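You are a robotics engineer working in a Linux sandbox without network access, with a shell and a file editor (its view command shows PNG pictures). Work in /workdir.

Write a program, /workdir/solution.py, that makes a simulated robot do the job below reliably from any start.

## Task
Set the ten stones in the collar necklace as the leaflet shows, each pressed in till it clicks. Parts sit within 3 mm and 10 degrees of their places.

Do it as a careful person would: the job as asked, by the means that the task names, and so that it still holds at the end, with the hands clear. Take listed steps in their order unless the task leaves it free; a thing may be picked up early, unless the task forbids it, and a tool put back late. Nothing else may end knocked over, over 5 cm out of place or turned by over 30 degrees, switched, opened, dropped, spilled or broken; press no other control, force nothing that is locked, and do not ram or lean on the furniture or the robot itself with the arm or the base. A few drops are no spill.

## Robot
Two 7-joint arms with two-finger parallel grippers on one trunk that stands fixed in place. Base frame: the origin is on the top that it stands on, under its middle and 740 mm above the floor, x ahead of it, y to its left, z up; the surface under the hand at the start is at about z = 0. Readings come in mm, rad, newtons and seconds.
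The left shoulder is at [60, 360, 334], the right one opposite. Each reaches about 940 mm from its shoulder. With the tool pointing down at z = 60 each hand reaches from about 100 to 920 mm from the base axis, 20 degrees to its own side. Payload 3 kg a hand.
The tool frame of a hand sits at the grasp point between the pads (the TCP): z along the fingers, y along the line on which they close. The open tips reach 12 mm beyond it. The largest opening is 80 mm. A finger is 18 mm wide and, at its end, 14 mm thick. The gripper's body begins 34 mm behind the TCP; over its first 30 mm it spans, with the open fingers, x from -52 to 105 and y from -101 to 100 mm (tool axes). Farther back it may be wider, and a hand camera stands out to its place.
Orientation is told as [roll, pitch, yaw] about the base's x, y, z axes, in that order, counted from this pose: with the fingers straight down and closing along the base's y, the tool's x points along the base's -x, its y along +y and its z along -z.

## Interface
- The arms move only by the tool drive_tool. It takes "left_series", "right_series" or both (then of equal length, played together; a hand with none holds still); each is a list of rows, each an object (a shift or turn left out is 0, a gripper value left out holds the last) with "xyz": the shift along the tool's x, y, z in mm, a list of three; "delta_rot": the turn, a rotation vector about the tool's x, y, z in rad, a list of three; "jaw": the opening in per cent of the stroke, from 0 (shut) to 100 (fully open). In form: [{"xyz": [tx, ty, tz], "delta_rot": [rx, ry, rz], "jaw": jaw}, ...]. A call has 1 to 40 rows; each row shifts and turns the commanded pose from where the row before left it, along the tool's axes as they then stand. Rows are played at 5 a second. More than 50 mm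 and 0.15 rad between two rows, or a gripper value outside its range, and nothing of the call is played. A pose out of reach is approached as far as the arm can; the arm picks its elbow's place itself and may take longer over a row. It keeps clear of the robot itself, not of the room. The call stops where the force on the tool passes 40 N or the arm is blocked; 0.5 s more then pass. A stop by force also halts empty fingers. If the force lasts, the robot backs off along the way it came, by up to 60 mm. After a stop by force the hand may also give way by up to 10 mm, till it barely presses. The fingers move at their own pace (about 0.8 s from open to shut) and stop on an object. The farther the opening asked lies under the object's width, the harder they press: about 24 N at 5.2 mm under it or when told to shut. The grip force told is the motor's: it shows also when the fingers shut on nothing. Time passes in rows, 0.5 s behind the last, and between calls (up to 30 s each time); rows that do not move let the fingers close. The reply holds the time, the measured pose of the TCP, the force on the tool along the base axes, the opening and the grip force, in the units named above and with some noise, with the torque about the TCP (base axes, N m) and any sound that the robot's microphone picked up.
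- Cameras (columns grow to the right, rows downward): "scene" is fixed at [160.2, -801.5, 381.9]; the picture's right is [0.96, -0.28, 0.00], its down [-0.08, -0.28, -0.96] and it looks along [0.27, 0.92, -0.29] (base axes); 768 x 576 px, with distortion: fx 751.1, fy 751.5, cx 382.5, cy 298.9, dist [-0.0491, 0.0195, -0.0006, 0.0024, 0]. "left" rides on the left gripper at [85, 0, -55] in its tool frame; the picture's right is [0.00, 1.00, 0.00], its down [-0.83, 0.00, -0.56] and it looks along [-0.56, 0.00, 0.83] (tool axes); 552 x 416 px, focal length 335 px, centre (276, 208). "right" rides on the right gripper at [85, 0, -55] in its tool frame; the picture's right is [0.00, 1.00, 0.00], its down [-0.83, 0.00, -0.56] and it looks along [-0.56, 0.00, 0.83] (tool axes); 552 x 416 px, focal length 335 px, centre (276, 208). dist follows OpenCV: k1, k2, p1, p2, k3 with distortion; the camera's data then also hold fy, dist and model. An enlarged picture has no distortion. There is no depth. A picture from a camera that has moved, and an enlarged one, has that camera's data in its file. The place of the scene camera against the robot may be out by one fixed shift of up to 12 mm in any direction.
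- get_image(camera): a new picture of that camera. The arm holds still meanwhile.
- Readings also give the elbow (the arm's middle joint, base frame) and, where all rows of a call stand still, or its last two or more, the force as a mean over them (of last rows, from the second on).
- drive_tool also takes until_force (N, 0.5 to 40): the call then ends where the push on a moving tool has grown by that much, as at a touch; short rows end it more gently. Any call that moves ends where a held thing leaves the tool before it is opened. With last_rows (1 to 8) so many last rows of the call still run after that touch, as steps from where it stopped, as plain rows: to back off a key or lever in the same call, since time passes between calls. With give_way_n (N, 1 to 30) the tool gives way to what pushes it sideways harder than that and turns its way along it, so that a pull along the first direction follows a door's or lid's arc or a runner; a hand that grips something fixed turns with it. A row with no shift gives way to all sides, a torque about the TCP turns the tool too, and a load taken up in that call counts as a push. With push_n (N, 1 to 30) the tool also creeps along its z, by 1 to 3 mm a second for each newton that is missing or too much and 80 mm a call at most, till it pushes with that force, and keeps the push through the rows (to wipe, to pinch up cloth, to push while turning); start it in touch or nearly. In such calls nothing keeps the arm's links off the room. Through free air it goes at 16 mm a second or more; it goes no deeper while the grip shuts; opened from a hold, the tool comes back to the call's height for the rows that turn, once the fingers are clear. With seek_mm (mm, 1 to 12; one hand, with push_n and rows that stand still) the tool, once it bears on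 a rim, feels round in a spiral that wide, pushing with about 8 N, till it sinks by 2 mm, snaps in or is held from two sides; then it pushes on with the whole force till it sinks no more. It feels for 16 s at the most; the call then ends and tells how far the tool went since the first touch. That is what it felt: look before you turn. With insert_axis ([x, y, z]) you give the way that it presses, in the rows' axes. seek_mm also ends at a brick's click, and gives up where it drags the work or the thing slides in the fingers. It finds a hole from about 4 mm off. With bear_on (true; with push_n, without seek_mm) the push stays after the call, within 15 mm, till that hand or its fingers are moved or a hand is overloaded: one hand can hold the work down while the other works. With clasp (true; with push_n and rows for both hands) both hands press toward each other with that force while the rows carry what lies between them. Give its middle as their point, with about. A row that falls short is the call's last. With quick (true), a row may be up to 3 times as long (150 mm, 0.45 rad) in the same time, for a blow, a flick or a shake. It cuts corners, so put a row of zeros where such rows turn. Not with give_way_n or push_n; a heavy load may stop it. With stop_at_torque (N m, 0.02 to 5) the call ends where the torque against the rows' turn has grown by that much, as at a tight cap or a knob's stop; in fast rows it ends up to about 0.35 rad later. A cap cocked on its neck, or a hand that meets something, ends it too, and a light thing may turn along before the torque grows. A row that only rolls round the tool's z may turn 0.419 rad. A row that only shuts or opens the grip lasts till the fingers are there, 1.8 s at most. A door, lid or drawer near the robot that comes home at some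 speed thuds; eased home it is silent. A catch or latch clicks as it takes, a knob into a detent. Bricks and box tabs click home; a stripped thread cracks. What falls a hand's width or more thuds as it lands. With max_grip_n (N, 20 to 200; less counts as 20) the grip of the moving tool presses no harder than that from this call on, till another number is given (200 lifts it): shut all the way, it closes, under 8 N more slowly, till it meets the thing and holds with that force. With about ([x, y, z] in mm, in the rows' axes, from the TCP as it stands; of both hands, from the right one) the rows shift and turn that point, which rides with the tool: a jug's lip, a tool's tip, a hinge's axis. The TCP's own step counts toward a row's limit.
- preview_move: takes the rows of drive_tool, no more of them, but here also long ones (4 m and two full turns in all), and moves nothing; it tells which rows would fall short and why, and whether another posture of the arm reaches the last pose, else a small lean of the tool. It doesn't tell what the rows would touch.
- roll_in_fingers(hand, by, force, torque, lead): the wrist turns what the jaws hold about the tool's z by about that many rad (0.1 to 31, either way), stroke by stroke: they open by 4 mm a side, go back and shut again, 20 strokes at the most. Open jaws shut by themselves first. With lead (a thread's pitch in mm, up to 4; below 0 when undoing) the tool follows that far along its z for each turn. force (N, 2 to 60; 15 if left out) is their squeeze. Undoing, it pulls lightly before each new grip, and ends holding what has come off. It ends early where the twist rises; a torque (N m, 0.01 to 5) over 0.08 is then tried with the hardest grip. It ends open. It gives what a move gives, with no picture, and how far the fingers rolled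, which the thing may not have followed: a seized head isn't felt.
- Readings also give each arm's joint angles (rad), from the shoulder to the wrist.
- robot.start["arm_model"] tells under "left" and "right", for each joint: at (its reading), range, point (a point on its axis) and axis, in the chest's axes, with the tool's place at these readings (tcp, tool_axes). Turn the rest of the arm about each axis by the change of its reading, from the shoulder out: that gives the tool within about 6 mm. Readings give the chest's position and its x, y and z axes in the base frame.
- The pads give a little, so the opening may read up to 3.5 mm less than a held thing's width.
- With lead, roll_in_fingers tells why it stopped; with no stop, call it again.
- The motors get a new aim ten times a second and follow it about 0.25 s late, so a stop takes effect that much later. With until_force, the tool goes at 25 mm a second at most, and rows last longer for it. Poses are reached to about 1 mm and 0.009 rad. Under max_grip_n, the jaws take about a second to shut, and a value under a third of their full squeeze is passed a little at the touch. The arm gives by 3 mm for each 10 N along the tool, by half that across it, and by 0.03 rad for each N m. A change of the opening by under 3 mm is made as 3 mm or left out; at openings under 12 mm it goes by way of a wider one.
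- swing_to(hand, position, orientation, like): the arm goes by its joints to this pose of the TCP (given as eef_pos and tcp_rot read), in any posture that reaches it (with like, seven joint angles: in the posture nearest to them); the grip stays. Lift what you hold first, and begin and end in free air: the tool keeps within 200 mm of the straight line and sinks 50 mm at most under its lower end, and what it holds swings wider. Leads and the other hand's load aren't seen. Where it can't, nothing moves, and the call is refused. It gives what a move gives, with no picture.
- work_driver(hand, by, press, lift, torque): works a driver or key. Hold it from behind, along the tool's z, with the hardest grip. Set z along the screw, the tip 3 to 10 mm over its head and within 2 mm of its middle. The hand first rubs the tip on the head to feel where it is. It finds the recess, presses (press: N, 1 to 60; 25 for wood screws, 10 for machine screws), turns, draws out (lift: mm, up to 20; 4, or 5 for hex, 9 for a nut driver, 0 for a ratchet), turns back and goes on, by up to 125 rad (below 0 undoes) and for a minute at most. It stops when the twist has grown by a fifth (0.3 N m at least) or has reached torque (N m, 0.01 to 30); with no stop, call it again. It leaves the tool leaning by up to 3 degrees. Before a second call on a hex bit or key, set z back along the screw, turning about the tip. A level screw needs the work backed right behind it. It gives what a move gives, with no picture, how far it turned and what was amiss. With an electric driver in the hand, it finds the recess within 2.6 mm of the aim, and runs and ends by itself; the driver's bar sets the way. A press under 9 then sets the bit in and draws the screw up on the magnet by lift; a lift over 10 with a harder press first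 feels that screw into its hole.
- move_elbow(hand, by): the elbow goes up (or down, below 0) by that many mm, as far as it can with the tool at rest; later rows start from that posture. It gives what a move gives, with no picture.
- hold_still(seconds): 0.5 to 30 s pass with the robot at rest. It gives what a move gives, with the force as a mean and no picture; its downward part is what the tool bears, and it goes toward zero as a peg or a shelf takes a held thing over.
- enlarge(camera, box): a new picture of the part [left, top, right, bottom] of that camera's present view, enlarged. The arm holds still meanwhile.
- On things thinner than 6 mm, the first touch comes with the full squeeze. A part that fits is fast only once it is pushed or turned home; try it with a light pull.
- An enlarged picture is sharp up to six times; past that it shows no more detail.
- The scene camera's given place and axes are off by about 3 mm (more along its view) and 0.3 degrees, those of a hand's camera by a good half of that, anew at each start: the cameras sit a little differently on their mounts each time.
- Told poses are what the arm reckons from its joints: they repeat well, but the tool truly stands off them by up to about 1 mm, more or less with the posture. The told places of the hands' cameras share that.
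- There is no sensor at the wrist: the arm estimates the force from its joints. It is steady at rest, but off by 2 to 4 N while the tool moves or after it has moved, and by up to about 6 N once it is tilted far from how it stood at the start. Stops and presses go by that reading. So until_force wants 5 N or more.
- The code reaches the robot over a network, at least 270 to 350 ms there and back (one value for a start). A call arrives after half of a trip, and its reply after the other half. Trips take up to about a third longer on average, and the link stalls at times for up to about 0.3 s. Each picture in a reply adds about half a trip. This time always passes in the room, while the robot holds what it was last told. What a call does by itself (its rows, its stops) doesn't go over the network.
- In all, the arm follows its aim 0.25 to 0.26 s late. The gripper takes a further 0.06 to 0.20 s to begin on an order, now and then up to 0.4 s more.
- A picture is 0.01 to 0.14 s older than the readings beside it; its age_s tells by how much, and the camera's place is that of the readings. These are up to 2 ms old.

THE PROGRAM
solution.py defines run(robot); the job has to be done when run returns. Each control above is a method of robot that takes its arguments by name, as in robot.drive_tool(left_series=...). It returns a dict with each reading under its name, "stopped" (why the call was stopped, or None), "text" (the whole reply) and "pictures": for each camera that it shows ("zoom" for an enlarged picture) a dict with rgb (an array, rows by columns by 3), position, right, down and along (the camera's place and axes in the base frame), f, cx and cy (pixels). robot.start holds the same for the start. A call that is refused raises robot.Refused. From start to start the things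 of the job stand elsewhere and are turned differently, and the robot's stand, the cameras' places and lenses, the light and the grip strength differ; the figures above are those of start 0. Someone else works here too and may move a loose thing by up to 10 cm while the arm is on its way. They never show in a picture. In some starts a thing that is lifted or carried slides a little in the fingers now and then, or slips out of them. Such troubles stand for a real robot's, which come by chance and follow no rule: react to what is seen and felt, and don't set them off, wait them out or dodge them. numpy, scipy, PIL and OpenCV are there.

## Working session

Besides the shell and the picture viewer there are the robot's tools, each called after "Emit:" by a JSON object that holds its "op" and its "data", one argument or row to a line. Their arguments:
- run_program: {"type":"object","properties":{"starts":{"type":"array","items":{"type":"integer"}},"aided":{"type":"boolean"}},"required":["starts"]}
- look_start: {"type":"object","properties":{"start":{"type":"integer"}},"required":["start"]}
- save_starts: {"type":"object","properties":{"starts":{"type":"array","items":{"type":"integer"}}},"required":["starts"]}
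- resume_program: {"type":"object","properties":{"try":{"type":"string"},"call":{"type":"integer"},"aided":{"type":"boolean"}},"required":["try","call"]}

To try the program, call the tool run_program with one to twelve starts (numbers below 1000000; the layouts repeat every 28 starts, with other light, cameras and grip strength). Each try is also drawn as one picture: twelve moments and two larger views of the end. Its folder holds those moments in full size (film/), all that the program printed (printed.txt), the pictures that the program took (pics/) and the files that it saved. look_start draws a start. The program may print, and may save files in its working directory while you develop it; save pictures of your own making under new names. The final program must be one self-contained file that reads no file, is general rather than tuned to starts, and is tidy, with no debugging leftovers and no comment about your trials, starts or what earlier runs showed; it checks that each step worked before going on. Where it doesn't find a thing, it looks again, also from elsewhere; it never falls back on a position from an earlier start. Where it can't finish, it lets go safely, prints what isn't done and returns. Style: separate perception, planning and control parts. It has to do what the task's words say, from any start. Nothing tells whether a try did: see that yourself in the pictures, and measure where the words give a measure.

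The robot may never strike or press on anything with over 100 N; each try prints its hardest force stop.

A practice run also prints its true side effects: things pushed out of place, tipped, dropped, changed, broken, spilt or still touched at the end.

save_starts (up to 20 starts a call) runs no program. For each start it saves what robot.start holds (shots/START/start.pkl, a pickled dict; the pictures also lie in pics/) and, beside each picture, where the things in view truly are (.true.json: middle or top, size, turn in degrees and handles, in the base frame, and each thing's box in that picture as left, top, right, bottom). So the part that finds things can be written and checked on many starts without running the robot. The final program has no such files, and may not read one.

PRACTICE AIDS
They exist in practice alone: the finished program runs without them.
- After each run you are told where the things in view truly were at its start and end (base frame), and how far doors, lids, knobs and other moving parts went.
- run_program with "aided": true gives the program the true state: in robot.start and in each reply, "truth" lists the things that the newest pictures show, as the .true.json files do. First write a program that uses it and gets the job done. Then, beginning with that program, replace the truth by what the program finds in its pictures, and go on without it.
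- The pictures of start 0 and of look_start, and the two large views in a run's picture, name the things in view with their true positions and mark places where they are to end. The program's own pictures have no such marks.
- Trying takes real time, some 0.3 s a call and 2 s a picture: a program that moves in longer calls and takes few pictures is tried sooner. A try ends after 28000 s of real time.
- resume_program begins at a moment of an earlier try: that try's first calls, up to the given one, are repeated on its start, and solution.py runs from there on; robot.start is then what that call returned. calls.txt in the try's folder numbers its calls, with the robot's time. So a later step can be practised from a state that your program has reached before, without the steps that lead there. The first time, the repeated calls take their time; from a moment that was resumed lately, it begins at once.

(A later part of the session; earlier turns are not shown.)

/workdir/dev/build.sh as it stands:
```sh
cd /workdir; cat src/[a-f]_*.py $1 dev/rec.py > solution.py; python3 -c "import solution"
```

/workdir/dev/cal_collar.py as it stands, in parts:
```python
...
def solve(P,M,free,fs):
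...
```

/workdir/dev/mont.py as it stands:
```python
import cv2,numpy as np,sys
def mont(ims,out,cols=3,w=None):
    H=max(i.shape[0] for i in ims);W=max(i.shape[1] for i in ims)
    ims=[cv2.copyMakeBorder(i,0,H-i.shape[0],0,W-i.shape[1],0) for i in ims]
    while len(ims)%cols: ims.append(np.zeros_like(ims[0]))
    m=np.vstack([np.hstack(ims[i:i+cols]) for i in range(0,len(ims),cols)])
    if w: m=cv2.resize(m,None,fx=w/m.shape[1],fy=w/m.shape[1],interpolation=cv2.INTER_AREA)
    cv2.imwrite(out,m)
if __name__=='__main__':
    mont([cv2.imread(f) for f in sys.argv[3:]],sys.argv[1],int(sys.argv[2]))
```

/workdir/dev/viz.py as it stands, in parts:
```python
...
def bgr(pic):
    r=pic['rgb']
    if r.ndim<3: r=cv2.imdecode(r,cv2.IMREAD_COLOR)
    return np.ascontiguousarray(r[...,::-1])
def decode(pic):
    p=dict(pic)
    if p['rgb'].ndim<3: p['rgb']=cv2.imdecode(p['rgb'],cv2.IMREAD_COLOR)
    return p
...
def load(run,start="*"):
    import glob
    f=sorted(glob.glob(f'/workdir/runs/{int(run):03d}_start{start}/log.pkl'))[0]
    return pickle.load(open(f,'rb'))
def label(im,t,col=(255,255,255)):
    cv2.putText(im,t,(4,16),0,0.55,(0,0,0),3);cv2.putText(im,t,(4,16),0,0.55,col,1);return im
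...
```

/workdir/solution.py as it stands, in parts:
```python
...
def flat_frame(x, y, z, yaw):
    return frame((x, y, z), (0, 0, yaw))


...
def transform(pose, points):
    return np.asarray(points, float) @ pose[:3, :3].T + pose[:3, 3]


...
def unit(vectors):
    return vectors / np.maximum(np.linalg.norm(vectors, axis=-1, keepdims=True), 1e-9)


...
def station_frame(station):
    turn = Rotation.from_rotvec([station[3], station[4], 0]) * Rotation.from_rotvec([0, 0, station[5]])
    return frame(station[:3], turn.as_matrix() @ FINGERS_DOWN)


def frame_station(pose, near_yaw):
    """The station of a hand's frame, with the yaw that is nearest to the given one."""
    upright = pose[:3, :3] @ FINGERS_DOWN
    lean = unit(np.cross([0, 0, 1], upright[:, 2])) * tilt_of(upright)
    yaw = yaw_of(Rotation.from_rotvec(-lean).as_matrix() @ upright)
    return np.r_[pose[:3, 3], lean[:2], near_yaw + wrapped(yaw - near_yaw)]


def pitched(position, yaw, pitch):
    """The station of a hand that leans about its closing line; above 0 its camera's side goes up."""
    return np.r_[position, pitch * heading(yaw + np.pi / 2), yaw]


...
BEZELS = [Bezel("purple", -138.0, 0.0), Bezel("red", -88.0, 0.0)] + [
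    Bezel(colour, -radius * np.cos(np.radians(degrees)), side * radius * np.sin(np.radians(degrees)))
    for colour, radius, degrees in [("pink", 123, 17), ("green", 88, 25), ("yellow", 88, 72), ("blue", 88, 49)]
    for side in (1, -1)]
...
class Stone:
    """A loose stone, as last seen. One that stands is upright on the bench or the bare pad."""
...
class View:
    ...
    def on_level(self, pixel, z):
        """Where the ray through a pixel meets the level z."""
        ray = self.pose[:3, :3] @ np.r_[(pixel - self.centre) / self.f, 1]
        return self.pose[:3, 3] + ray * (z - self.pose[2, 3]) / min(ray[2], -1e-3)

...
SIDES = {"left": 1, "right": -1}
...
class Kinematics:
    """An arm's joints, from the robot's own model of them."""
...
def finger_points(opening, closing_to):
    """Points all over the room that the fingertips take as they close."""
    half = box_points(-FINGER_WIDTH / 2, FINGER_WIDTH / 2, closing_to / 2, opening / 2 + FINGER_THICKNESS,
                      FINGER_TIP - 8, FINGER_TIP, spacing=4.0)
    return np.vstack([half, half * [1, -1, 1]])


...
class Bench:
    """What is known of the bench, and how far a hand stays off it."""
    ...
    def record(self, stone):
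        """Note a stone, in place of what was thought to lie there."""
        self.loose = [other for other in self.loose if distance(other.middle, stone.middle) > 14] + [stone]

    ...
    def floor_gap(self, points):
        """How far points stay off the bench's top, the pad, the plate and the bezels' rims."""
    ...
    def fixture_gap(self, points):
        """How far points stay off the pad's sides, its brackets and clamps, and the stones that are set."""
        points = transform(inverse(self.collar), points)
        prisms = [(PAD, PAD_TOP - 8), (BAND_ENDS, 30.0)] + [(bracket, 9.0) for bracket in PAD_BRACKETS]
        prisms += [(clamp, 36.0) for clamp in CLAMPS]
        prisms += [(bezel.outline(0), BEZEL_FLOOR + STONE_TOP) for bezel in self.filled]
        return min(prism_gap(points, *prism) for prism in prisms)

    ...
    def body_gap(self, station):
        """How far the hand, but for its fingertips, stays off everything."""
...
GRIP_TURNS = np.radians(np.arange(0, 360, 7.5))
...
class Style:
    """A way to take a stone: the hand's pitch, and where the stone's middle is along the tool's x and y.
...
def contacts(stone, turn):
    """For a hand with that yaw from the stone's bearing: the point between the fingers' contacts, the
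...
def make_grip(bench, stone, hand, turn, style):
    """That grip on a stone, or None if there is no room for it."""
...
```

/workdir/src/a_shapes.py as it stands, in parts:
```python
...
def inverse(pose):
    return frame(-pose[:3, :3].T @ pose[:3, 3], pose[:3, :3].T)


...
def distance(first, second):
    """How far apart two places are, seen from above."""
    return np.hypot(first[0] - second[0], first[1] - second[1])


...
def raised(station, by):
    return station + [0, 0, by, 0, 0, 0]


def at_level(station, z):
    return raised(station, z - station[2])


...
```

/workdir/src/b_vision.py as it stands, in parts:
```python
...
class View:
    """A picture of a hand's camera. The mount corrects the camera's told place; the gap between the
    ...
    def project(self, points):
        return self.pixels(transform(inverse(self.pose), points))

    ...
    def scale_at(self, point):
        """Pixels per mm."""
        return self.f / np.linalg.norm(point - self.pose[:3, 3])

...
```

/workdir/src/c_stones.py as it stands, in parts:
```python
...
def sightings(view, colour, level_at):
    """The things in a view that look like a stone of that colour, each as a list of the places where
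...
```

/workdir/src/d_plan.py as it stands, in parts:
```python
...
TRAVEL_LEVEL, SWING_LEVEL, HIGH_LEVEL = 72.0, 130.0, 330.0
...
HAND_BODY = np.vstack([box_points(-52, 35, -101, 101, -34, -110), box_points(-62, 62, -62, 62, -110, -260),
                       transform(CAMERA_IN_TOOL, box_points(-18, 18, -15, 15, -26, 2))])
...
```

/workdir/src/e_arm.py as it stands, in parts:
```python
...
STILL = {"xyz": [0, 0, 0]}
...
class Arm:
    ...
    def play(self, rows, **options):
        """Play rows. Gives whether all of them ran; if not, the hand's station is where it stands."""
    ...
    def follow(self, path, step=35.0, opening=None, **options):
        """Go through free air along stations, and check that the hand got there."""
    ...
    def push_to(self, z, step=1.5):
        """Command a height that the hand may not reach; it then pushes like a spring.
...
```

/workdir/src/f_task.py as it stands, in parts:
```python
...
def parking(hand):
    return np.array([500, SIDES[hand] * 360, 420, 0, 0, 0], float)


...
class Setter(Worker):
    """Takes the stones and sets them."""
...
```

View /workdir/runs/018_start13/film.png

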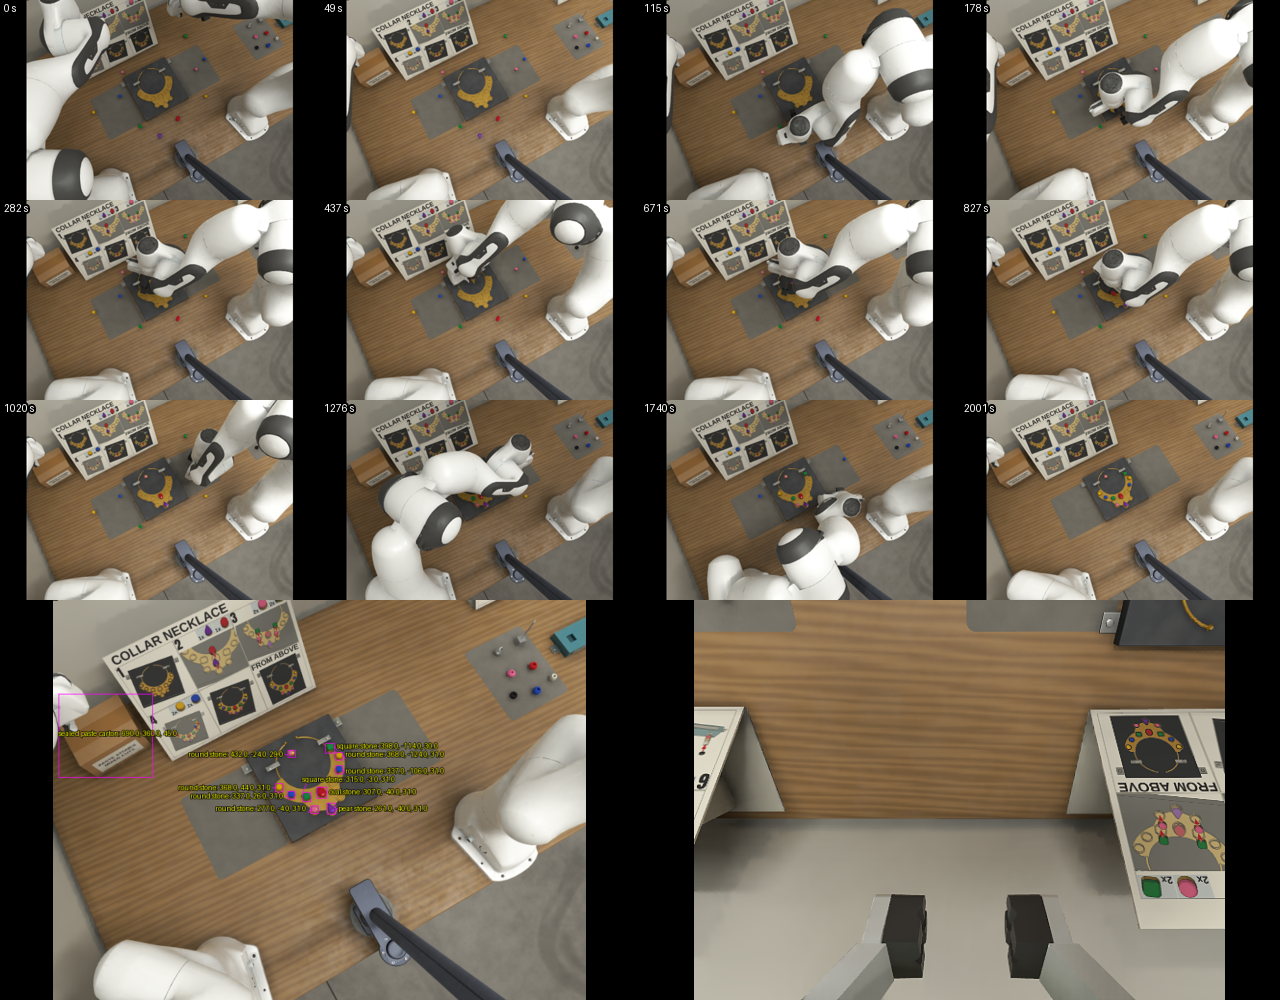

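```bash
cd /workdir/dev && grep -v '####' ../runs/018_start13/printed.txt | sed -n '/DROP clamp/,/DROP plate/p' | cut -c1-170 | uniq -c -f3 | head -20; grep -e collar -e calibrated ../runs/018_start13/printed.txt | head -3; cat > o7.py <<'EOF'
from viz import *
D=load(18,16)
L=[l for l in D['log'] if 470<=l['n']<=520]
ims=[]
for l in L:
    p=decode(l['pic'])
    v=S.View(p,np.eye(4),80,None)
    px=v.project(np.array([218,173,8.]))
    if (px>10).all() and (px<v.size-10).all() and (S.inverse(v.pose)@[218,173,8,1])[2]>0:
        sc=v.scale_at(np.array([218,173,8.]));r=int(18*sc)
        im=cv2.copyMakeBorder(bgr(p),200,200,200,200,0)[int(px[1])+200-r:int(px[1])+200+r,int(px[0])+200-r:int(px[0])+200+r]
        ims.append(label(cv2.resize(im,(240,240),interpolation=cv2.INTER_CUBIC),f"{l['n']} {sc:.1f} {len(S.sightings(v,'yellow',lambda p:0))}"))
t=[t for l in L for t in (l['truth'] or []) if S.distance(t['centre'],(218,173))<10][:1];print(t)
ims=ims[:12]
while len(ims)%6: ims.append(ims[0]*0)
cv2.imwrite('/tmp/a.png',np.vstack([np.hstack(ims[k:k+6]) for k in range(0,len(ims),6)]))
EOF
python3 o7.py
```

```text
      1 [481   949] DROP clamp [419.  21.] 0 4
      1 left pink stone: dropped on purpose
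      1 [485   956] swing [ 0.52  0.2   0.21  2.43 -0.08  0.53  0.39] [-0.03 -0.    0.03  0.   -0.01 -0.    0.01]
      1 [486   957] swing [0.73 0.19 0.   2.43 0.   0.52 0.33] [-0.02 -0.    0.02  0.   -0.   -0.    0.  ]
      1 [489   959] standing pink [433.3 -22.4  19.9] -4.1 1.0 1.26 0.26
      1 [494   972] swing [ 0.56  0.21  0.18  2.41 -0.08  0.53  0.81] [-0.05 -0.    0.05  0.   -0.02 -0.    0.02]
      1 [495   973] swing [0.75 0.2  0.   2.42 0.   0.53 0.75] [-0.05  0.    0.05 -0.   -0.02  0.    0.02]
      1 [499   983] fallen pink 3 [433.1 -23.7  28.6] tilt 90.0 [0.77 0.77 0.77 0.77 0.42 0.77 0.77 0.39 0.77 0.22 0.24 0.78 0.77 0.78 0.39 0.73]
      1 [499   983] TRUTH near pink [432. -21.  32.] [('roun', [432.0, -24.0, 29.0], -25.0, 90)]
      1 [499   983] grip right [ 351.36 -269.89   18.8     0.      0.      0.49] 16.4 30 0.59 4 
      1 [501  1017] standing pink [ 351.  -270.6    0.3] 13.0 1.0 0.06 0.89
      1 [505  1024] gap 15.1 width 16.4 force 45.2
      1 [506  1024] held pink [ 0.29 -0.93  0.56] across 1.0 [ 0.4 -0.1  0.2] 0.81
      1 [508  1028] held pink [-0.39  0.11  0.39] across 0.24 [ 0.  -0.  -0.2] 0.89
      1 [510  1032] held pink [-0.45 -0.29 -0.37] across 0.62 [-0.1  0.  -0.3] 0.9
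      1 [511  1032] hover collar [ 0.26 -0.21 -0.09] 0.54
      1 [514  1037] entry [279.54  -3.45  42.1   -0.01   0.     0.27] short 1.5 [ 0.06 -0.35] [-1.1, -0.2, 6.1]
      1 [515  1039]    >>  snap
      1 [515  1039] press 5.5 0.4 [-0.24 -0.35] [-4.7, -4.4, 17.7] snap
      1 [519  1044] seated left pink stone [-0.31 -0.46  0.78] [-0.   0.1  0.4] 0.98 0.99
[  8    16] collar [396. -36.] 0.0 leaflet [576.  42.] 0.0
[ 31    42] calibrated left 4 [396.2  -39.42] -0.01 [0.58 0.25 0.71] [ 3.7 -3.  -2.7]
[ 59    78] calibrated right 4 [396.33 -39.7 ] 0.03 [-1.85 -1.03  1.8 ] [-2.  -1.5 -1.9]
[{'name': 'round stone', 'centre': [218.0, 173.0, 8.0], 'size': [17.0, 17.0, 16.0], 'yaw': -99.0, 'tilt': 180, 'foot_top_z': [0.0, 16.0]}]
```

View /tmp/a.png

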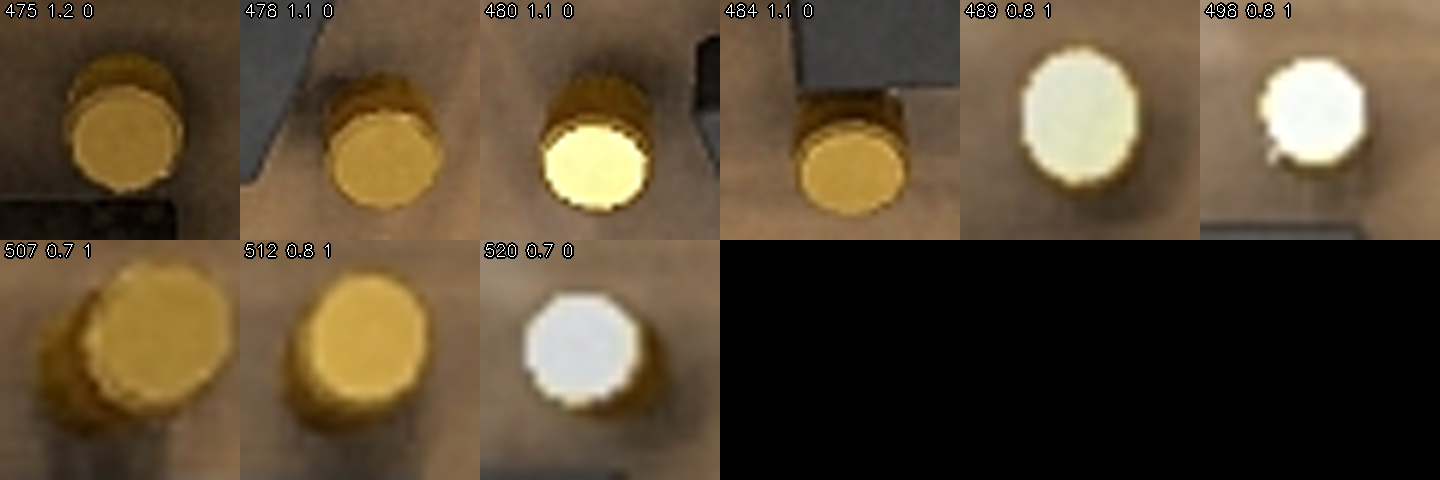

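```bash
cd /workdir/dev && cat > o8.py <<'EOF'
from viz import *
from solution import *
import time
D=load(18,13)
C=[c for c in D['calls'] if c['fn']=='measure_fallen' and c['out'] is not None]
st=pickle.load(open('/workdir/shots/13/start.pkl','rb'))
K={h:S.Kinematics(st,h) for h in S.SIDES}
for c in C:
    col=c['args'][0]
    if col not in('pink','green'): continue
    b=Bench(flat_frame(396.3,-39.5,0,0),flat_frame(576,42,0,0));b.filled=BEZELS[:3]
    stone=Stone(col,c['out'],False);b.record(stone)
    print(col,transform(inverse(b.collar),stone.middle),stone.bearing)
    for turn in GRIP_TURNS:
        t=contacts(stone,turn)
        if t is None: continue
        centre,width,skew=t
        pose=station_frame(pitched(np.zeros(3),stone.bearing+turn,0));pose[:3,3]=centre-transform(pose,[0,0,6])
        s=frame_station(pose,0)
        tips=transform(pose,finger_points(round(width)+6,round(width)))
        print('  ',s.round(2),round(width,1),round(skew,1),'floor',round(b.floor_gap(tips),1),'fix',round(b.fixture_gap(tips),1),'body',round(b.body_gap(s),1),[make_grip(b,stone,h,turn,Style()) is not None for h in SIDES])
EOF
python3 o8.py | head -50
```

```text
pink [36.817 15.773 28.569] 1.1284659315678067
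   [432.69 -24.63  34.57   0.     0.     1.13] 16.7 3.2 floor 2.6 fix -7.3 body 57.7 [False, False]
   [432.69 -24.63  34.57   0.     0.     1.26] 16.7 5.8 floor 2.6 fix -7.4 body 59.0 [False, False]
   [432.69 -24.63  34.57   0.     0.     1.39] 16.7 8.3 floor 2.6 fix -7.1 body 62.0 [False, False]
   [432.69 -24.63  34.57   0.     0.    -2.27] 16.7 8.4 floor 2.6 fix -5.7 body 70.0 [False, False]
   [432.69 -24.63  34.57   0.     0.    -2.14] 16.7 5.8 floor 2.6 fix -6.7 body 66.3 [False, False]
   [432.69 -24.63  34.57   0.     0.    -2.01] 16.7 3.2 floor 2.6 fix -7.3 body 64.1 [False, False]
   [432.69 -24.63  34.57   0.     0.    -1.88] 16.7 5.8 floor 2.6 fix -7.4 body 63.6 [False, False]
   [432.69 -24.63  34.57   0.     0.    -1.75] 16.7 8.3 floor 2.6 fix -7.1 body 64.7 [False, False]
   [432.69 -24.63  34.57   0.     0.     0.87] 16.7 8.4 floor 2.6 fix -5.7 body 60.2 [False, False]
   [432.69 -24.63  34.57   0.     0.     1.  ] 16.7 5.8 floor 2.6 fix -6.7 body 58.1 [False, False]
green [  3.25  -74.603  30.753] -1.5223030242631548
   [ 399.53 -113.74   35.82    0.      0.     -1.52] 19.7 8.8 floor -3.2 fix -3.6 body 96.8 [False, False]
   [ 399.53 -113.74   35.82    0.      0.     -1.39] 20.7 7.3 floor -3.2 fix -4.9 body 92.1 [False, False]
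   [ 399.53 -113.74   35.82    0.      0.     -1.26] 21.3 5.6 floor -3.2 fix -5.2 body 89.1 [False, False]
   [ 399.53 -113.74   35.82    0.      0.     -1.13] 21.6 3.9 floor -3.2 fix -5.4 body 87.8 [False, False]
   [ 399.53 -113.74   35.82    0.      0.     -1.  ] 21.6 5.2 floor -3.2 fix -4.6 body 88.2 [False, False]
   [ 399.53 -113.74   35.82    0.      0.     -0.87] 21.2 4.4 floor -3.2 fix -3.0 body 90.3 [False, False]
   [ 399.53 -113.74   35.82    0.      0.     -0.74] 21.6 6.5 floor -3.2 fix -1.7 body 94.1 [False, False]
   [ 399.53 -113.74   35.82    0.      0.      0.83] 21.6 5.2 floor 1.2 fix -3.0 body 91.2 [False, False]
   [ 399.53 -113.74   35.82    0.      0.      0.96] 21.4 7.3 floor 1.2 fix -4.0 body 88.6 [False, False]
   [ 399.53 -113.74   35.82    0.      0.      1.1 ] 20.9 9.2 floor 1.2 fix -4.8 body 87.7 [False, False]
   [ 399.53 -113.74   35.82    0.      0.      1.23] 20.0 10.9 floor -1.1 fix -4.7 body 88.6 [False, False]
   [ 399.53 -113.74   35.82    0.      0.      1.36] 18.9 12.4 floor -3.2 fix -4.0 body 91.2 [False, False]
   [ 399.53 -113.74   35.82    0.      0.      1.49] 18.5 12.1 floor -3.2 fix -3.4 body 95.4 [False, False]
   [ 399.53 -113.74   35.82    0.      0.      1.62] 19.7 8.8 floor -3.2 fix -3.6 body 97.5 [False, False]
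   [ 399.53 -113.74   35.82    0.      0.      1.75] 20.7 7.3 floor -3.2 fix -4.9 body 94.8 [False, False]
   [ 399.53 -113.74   35.82    0.      0.      1.88] 21.3 5.6 floor -3.2 fix -5.2 body 93.7 [False, False]
   [ 399.53 -113.74   35.82    0.      0.      2.01] 21.6 3.9 floor -3.2 fix -5.4 body 94.2 [False, False]
   [ 399.53 -113.74   35.82    0.      0.      2.14] 21.6 5.2 floor -3.2 fix -4.6 body 96.4 [False, False]
   [ 399.53 -113.74   35.82    0.      0.      2.27] 21.2 4.4 floor -3.2 fix -3.0 body 100.1 [False, False]
   [ 399.53 -113.74   35.82    0.      0.      2.4 ] 21.6 6.5 floor -3.2 fix -1.7 body 105.4 [False, False]
   [ 399.53 -113.74   35.82    0.      0.     -2.31] 21.6 5.2 floor 1.2 fix -3.0 body 101.3 [False, False]
   [ 399.53 -113.74   35.82    0.      0.     -2.18] 21.4 7.3 floor 1.2 fix -4.0 body 97.2 [False, False]
   [ 399.53 -113.74   35.82    0.      0.     -2.05] 20.9 9.2 floor 1.2 fix -4.8 body 94.6 [False, False]
   [ 399.53 -113.74   35.82    0.      0.     -1.92] 20.0 10.9 floor -1.1 fix -4.7 body 93.7 [False, False]
   [ 399.53 -113.74   35.82    0.      0.     -1.78] 18.9 12.4 floor -3.2 fix -4.0 body 94.4 [False, False]
   [ 399.53 -113.74   35.82    0.      0.     -1.65] 18.5 12.1 floor -3.2 fix -3.4 body 96.7 [False, False]
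```

```bash
cd /workdir/dev && cat > o9.py <<'EOF'
from viz import *
from solution import *
D=load(18,13)
C=[c for c in D['calls'] if c['fn']=='measure_fallen' and c['out'] is not None and c['args'][0] in('pink','green')]
ims=[]
for c in C[:2]:
    for i in c['pics']: ims.append(cv2.resize(bgr(D['log'][i]['pic']),(552,416)))
W=[l for l in D['log'] if l['n']<32 and 'zoom' not in str(l['who']) and l['who'][-1]=='picture'][2:5]
ims+=[bgr(l['pic']) for l in W]
cv2.imwrite('/tmp/a.png',np.vstack([np.hstack(ims[k:k+3]) for k in range(0,len(ims),3)]))
EOF
python3 o9.py
```

```text
(no output)
```

View /tmp/a.png

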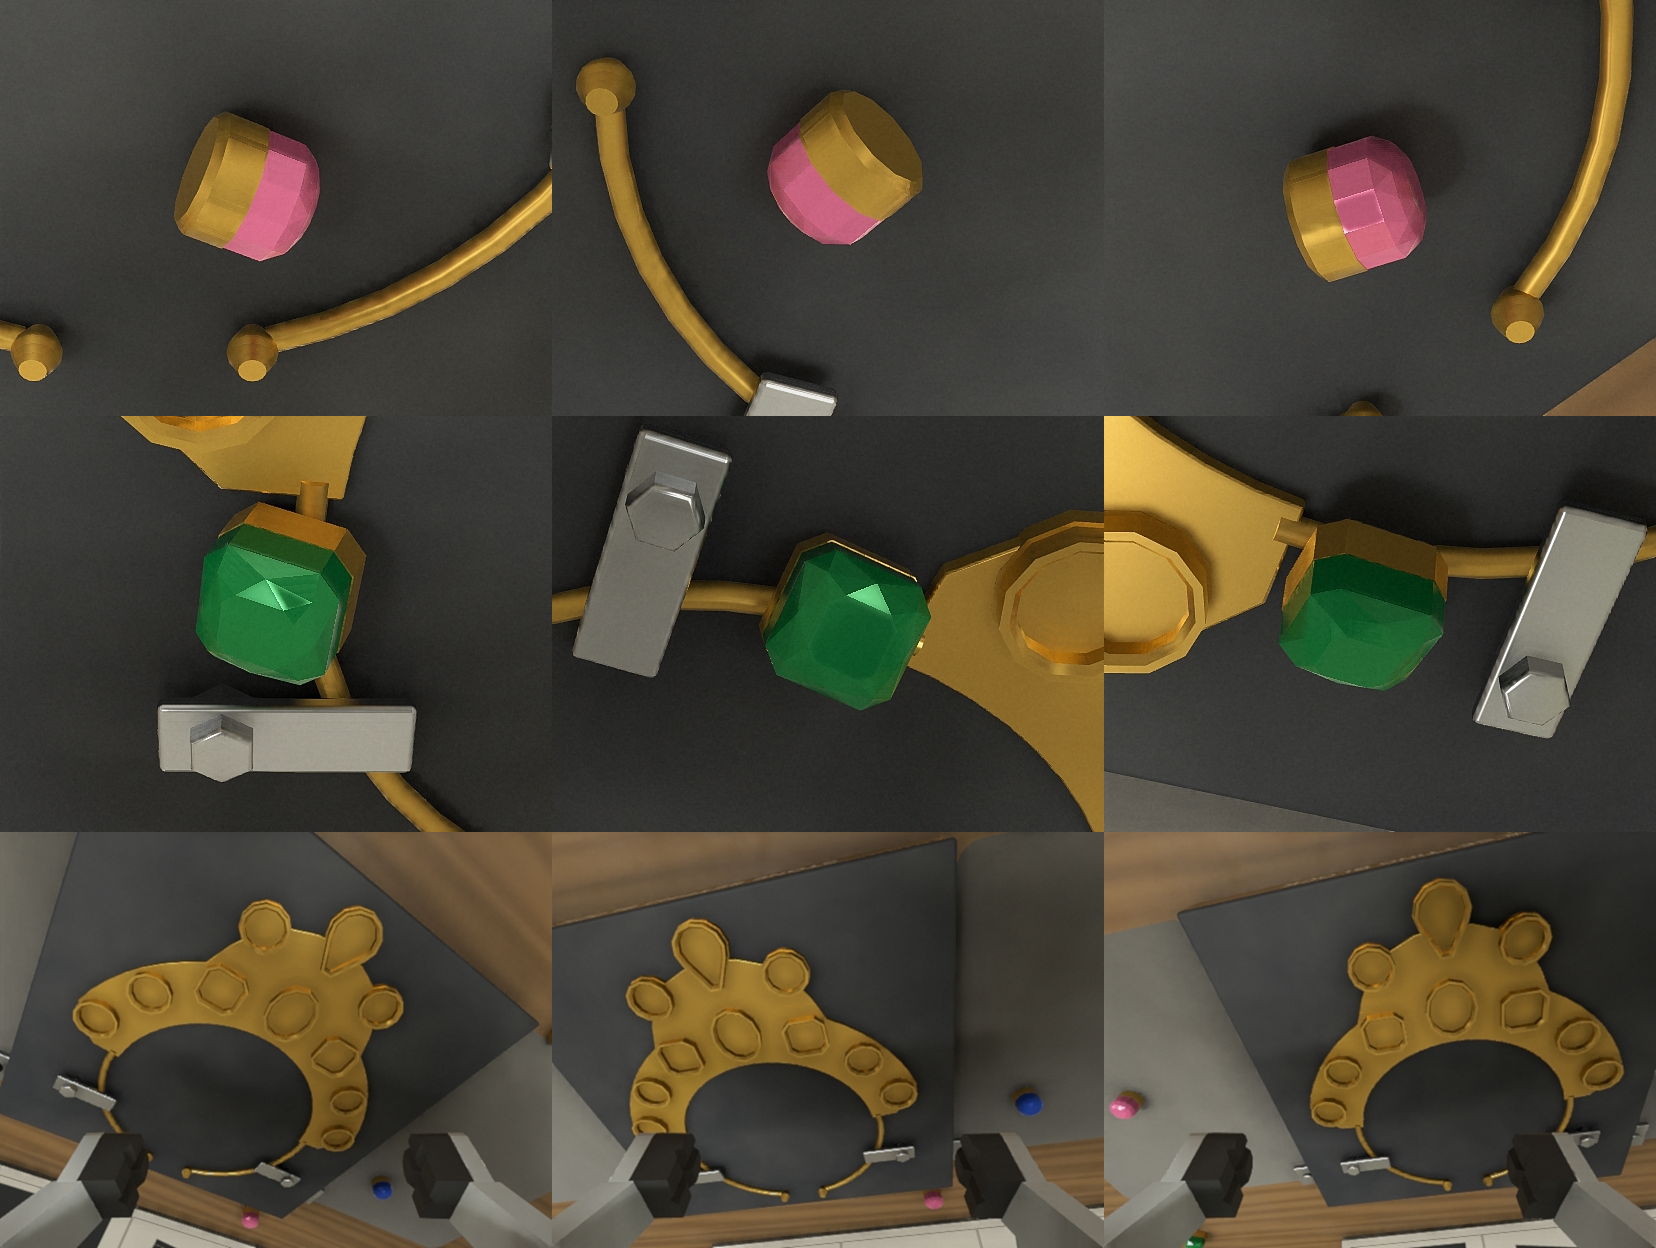

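```bash
cd /workdir/dev && cat > o10.py <<'EOF'
from viz import *
from solution import *
D=load(18,13)
C=[c for c in D['calls'] if c['fn']=='measure_fallen' and c['out'] is not None and c['args'][0] in('pink','green')]
V=[]
for c in C[:2]:
    for i,p in zip(c['pics'],c['poses']):
        v=View(decode(D['log'][i]['pic']),np.eye(4),80,None);v.pose=p;V.append(v)
col=C[0]['collars'][0]
def ray(k,u,w):
    v=V[k];px=np.array([u-552*(k%3),w-416*(k//3)])*v.size/[552,416]
    e=v.pose[:3,3];return e,unit(v.on_level(px,0)-e)
def tri(obs):
    A=np.zeros((3,3));b=np.zeros(3)
    for o in obs:
        e,r=ray(*o);M=np.eye(3)-np.outer(r,r);A+=M;b+=M@e
    p=np.linalg.solve(A,b);res=[np.linalg.norm(np.cross(p-ray(*o)[0],ray(*o)[1])) for o in obs]
    return transform(inverse(col),p).round(1),np.round(res,1)
print('ball top',tri([(0,252,370),(1,602,101),(2,1520,331)]))
print('ball mid',tri([(0,252,353),(1,605,87),(2,1518,315)]))
print('hex',tri([(3,222,752),(4,665,518),(5,1536,700)]))
print('c1',tri([(3,160,707),(4,732,460),(5,1474,720)]))
print('c2',tri([(3,160,769),(4,642,432),(5,1552,738)]))
print('c3',tri([(3,415,709),(4,656,677),(5,1565,508)]))
print('c4',tri([(3,415,771),(4,573,654),(5,1646,524)]))
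print('wire start',tri([(3,314,484),(5,1278,530)]))
for z in (22,):
    for o in [(0,400,298),(0,500,232),(0,300,333),(1,625,220),(1,700,345),(2,1615,100),(2,1580,215),(4,720,596),(5,1490,563),(3,400,800)]:
        e,r=ray(*o);p=transform(inverse(col),e+r*(z-e[2])/r[2]);print(p.round(1),np.hypot(*p[:2]).round(1))
for o in [(3,220,488),(3,343,497),(5,1305,503),(5,1268,600),(5,1205,628),(4,942,570),(4,905,665),(4,1000,550)]:
    e,r=ray(*o);p=transform(inverse(col),e+r*(22.6-e[2])/r[2]);print('plate',p.round(1),np.hypot(*p[:2]).round(1))
EOF
python3 o10.py
```

```text
ball top (array([68. , 15.6, 27.8]), array([0.1, 0.2, 0.1]))
ball mid (array([68.1, 15.6, 24.2]), array([0. , 0.1, 0.1]))
hex (array([ 29. , -81.6,  30. ]), array([0.4, 0.2, 0.5]))
c1 (array([ 23.4, -90. ,  26.5]), array([0.2, 0.4, 0.3]))
c2 (array([ 34.8, -90.2,  26.5]), array([0.1, 0.4, 0.4]))
c3 (array([ 23.5, -54.9,  26.6]), array([0.2, 0.6, 0.5]))
c4 (array([ 34.7, -54.4,  26.2]), array([0.6, 0.5, 0.1]))
wire start (array([ -9.4, -69.6,  23.1]), array([0., 0.]))
[59.6 36.8 22. ] 70.0
[48. 50. 22.] 69.3
[66.1 22.6 22. ] 69.8
[60.4 36.3 22. ] 70.4
[44.4 54.6 22. ] 70.4
[52.  47.2 22. ] 70.2
[62.6 32.2 22. ] 70.4
[ 18.  -67.8  22. ] 70.2
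[ 18.8 -67.6  22. ] 70.2
[ 44.6 -55.   22. ] 70.8
plate [ -8.5 -81.4  22.6] 81.9
plate [ -7.3 -65.8  22.6] 66.2
plate [ -7.  -65.1  22.6] 65.5
plate [ -8.1 -80.8  22.6] 81.2
plate [-15.3 -87.6  22.6] 88.9
plate [ -8.4 -81.9  22.6] 82.3
plate [ -9.5 -65.8  22.6] 66.4
plate [-14.3 -87.3  22.6] 88.4
```

```bash
cd /workdir && cat > dev/x4.py <<'EOF'

def run(robot):
    st=Setter(robot)
    for arm in st.arms.values():
        arm.follow([at_level(arm.station, max(arm.station[2], HIGH_LEVEL)), parking(arm.hand)], opening=17)
    arm=st.arms['right']
    for yaw,ps in ((0,(0,-0.3,-0.55,-0.65,-0.75,-0.9)),(np.pi,(0,0.5,0.78,0.9,1.0,1.1,1.2,1.35))):
        arm.follow([pitched([540,-350,150],yaw,0)])
        for p in ps:
            try:
                arm.follow([pitched([540,-350,90],yaw,p)])
                s=pitched([540,-350,0],yaw,p)
                pose=station_frame(s)
                low=-min(transform(pose,HAND_BODY)[:,2].min(),transform(pose,finger_points(17,17))[:,2].min())
                arm.follow([at_level(s,low+6)],step=15,until_force=8)
                arm.play([STILL]*3);f0=arm.reading['right_ft_force'][2]
                z=low+6;out=[]
                while z>2:
                    z-=1.5
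                    short=arm.push_to(z);f=arm.reading['right_ft_force'][2]-f0
                    out.append((round(arm.pose[2,3],1),round(f,1)))
                    if f>7: break
                print('pitch',p,'model',round(low,1),'tips',round(12*np.cos(p)+9*abs(np.sin(p)),1),out[-4:],arm.reading['right_wrist_torque'])
                arm.follow([pitched([540,-350,90],yaw,p)],step=15)
            except Trouble as e:
                print(p,e);arm.follow([raised(arm.station,50)])
        arm.follow([pitched([540,-350,150],yaw,0)])
    arm.follow([parking('right')])
EOF
sh dev/build.sh dev/x4.py
```

```text
(no output)
```

Emit:
{"op": "run_program", "data": {
  "starts": [7],
  "aided": true
}}

```text
start 7: the program ran to its end; ended at 160 s after 95 calls; force stops 0; side effects: none; picture: runs/019_start7/film.png
truly, at the start (base frame, mm): oval stone middle [245.0, -182.0, 8.0], turned 146.0 degrees; pear stone middle [449.0, 274.0, 8.0], turned 147.0 degrees; square stone middle [158.0, 131.0, 8.0], turned -166.0 degrees; round stone middle [322.0, -141.0, 8.0], turned 29.0 degrees; round stone middle [356.0, 227.0, 8.0], turned 154.0 degrees; round stone middle [234.0, -139.0, 8.0], turned -77.0 degrees; square stone middle [380.0, -99.0, 8.0], turned -129.0 degrees; round stone middle [520.0, 108.0, 8.0], turned -169.0 degrees; round stone middle [497.0, -65.0, 8.0], turned 142.0 degrees; leaflet middle [661.0, 74.0, 133.0], turned -90.0 degrees; sealed paste carton middle [690.0, 460.0, 45.0], turned -86.0 degrees
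truly, at the end (base frame, mm): oval stone middle [245.0, -182.0, 8.0], turned 146.0 degrees; pear stone middle [449.0, 274.0, 8.0], turned 147.0 degrees; square stone middle [158.0, 131.0, 8.0], turned -166.0 degrees; round stone middle [322.0, -141.0, 8.0], turned 29.0 degrees; round stone middle [356.0, 227.0, 8.0], turned 154.0 degrees; round stone middle [234.0, -139.0, 8.0], turned -77.0 degrees; square stone middle [380.0, -99.0, 8.0], turned -129.0 degrees; round stone middle [520.0, 108.0, 8.0], turned -169.0 degrees; round stone middle [497.0, -65.0, 8.0], turned 142.0 degrees; round stone middle [348.0, 406.0, 8.0], turned -156.0 degrees; sealed paste carton middle [690.0, 460.0, 45.0], turned -86.0 degrees
####################################################################################################################################################################################################################################################################################################################################################################################################################################################################################################################################################################################################################################################################################################################################################################################################################################################################################################################################################################################################################################################################################################################################################################################################################################################################################################################################################################################################################################################################################################################################################################################################################################################################################################################################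################################################################################################################################################################################################################################################################################################################################################################################################################################################################################################################################################################################################################################################################################################################################################################################################################################################# real 80 cpu 0
```

```bash
cd /workdir && grep -v '####' runs/019_start7/printed.txt | sed 's/np.float64//g' | cut -c1-200
```

```text
pitch 0 model 12.0 tips 12.0 [((13.2), -0.7), ((12.6), 2.5), ((12.6), 5.4), ((12.6), 10.4)] [0.05, 0.16, -0.09]
pitch -0.3 model 14.1 tips 14.1 [((15.4), 0.1), ((14.5), 3.1), ((14.5), 5.1), ((14.4), 10.1)] [0.21, 0.22, 0.03]
[ 26    46] lag [ 0.8   -0.5   31.366  0.002 -0.002 -0.001]
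[ 27    47] swing [ 0.04  0.51 -0.01  2.66  0.02 -0.58  0.01] [-0.03 -0.01  0.03  0.    0.02  0.01 -0.03]
-0.55 the right hand did not get to its place
[ 30    51] lag [ 1.7   -0.2    6.5    0.002  0.039  0.001]
[ 31    52] swing [ 0.08  0.38 -0.05  2.72 -0.   -0.57  0.04] [0. 0. 0. 0. 0. 0. 0.]
-0.65 the right hand did not get to its place
[ 34    56] lag [ 1.6    0.4   36.1   -0.001  0.095  0.001]
[ 35    57] swing [ 0.09  0.3  -0.06  2.76  0.01 -0.57  0.02] [0. 0. 0. 0. 0. 0. 0.]
-0.75 the right hand did not get to its place
[ 38    62] lag [ 2.2    0.8   66.7   -0.002  0.193  0.003]
[ 39    63] swing [ 0.1   0.21 -0.06  2.79  0.03 -0.57  0.01] [0. 0. 0. 0. 0. 0. 0.]
-0.9 the right hand did not get to its place
pitch 0 model 12.0 tips 12.0 [((13.2), 1.3), ((12.3), 1.9), ((12.3), 6.3), ((12.3), 9.7)] [0.12, 0.11, 0.05]
pitch 0.5 model 14.8 tips 14.8 [((16.2), 1.4), ((15.4), 1.1), ((15.2), 3.8), ((15.2), 9.9)] [-0.05, 0.13, -0.31]
pitch 0.78 model 14.9 tips 14.9 [((16.1), -0.5), ((15.2), -0.6), ((15.1), 5.9), ((15.1), 8.9)] [0.06, 0.06, -0.08]
[ 75   128] lag [ 0.8    0.4   40.702  0.003 -0.001  0.006]
[ 76   129] swing [-1.61  1.34  1.13  2.59 -2.86  0.86 -1.56] [ 0.01 -0.02  0.   -0.    0.   -0.01  0.02]
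0.9 the right hand did not get to its place
[ 79   133] lag [ 0.6    0.3   11.9    0.002  0.042  0.005]
[ 80   134] swing [-1.65  1.28  1.21  2.64 -2.86  0.85 -1.52] [ 0.03 -0.07  0.   -0.   -0.   -0.02  0.07]
1.0 the right hand did not get to its place
[ 83   138] lag [ 0.3    0.1   40.1    0.002  0.093  0.008]
[ 84   140] swing [-1.67  1.21  1.28  2.67 -2.85  0.83 -1.45] [ 0.02 -0.05  0.   -0.   -0.   -0.01  0.05]
1.1 the right hand did not get to its place
[ 87   144] lag [-0.2    0.4   66.2   -0.001  0.142  0.007]
[ 88   145] swing [-1.74  1.26  1.34  2.7  -2.86  0.85 -1.5 ] [0. 0. 0. 0. 0. 0. 0.]
1.2 the right hand did not get to its place
[ 91   149] lag [-0.6    0.3   94.6   -0.003  0.239  0.008]
[ 92   150] swing [-1.78  1.26  1.4   2.73 -2.86  0.86 -1.5 ] [ 0.   -0.02  0.01 -0.    0.   -0.01  0.02]
1.35 the right hand did not get to its place
```

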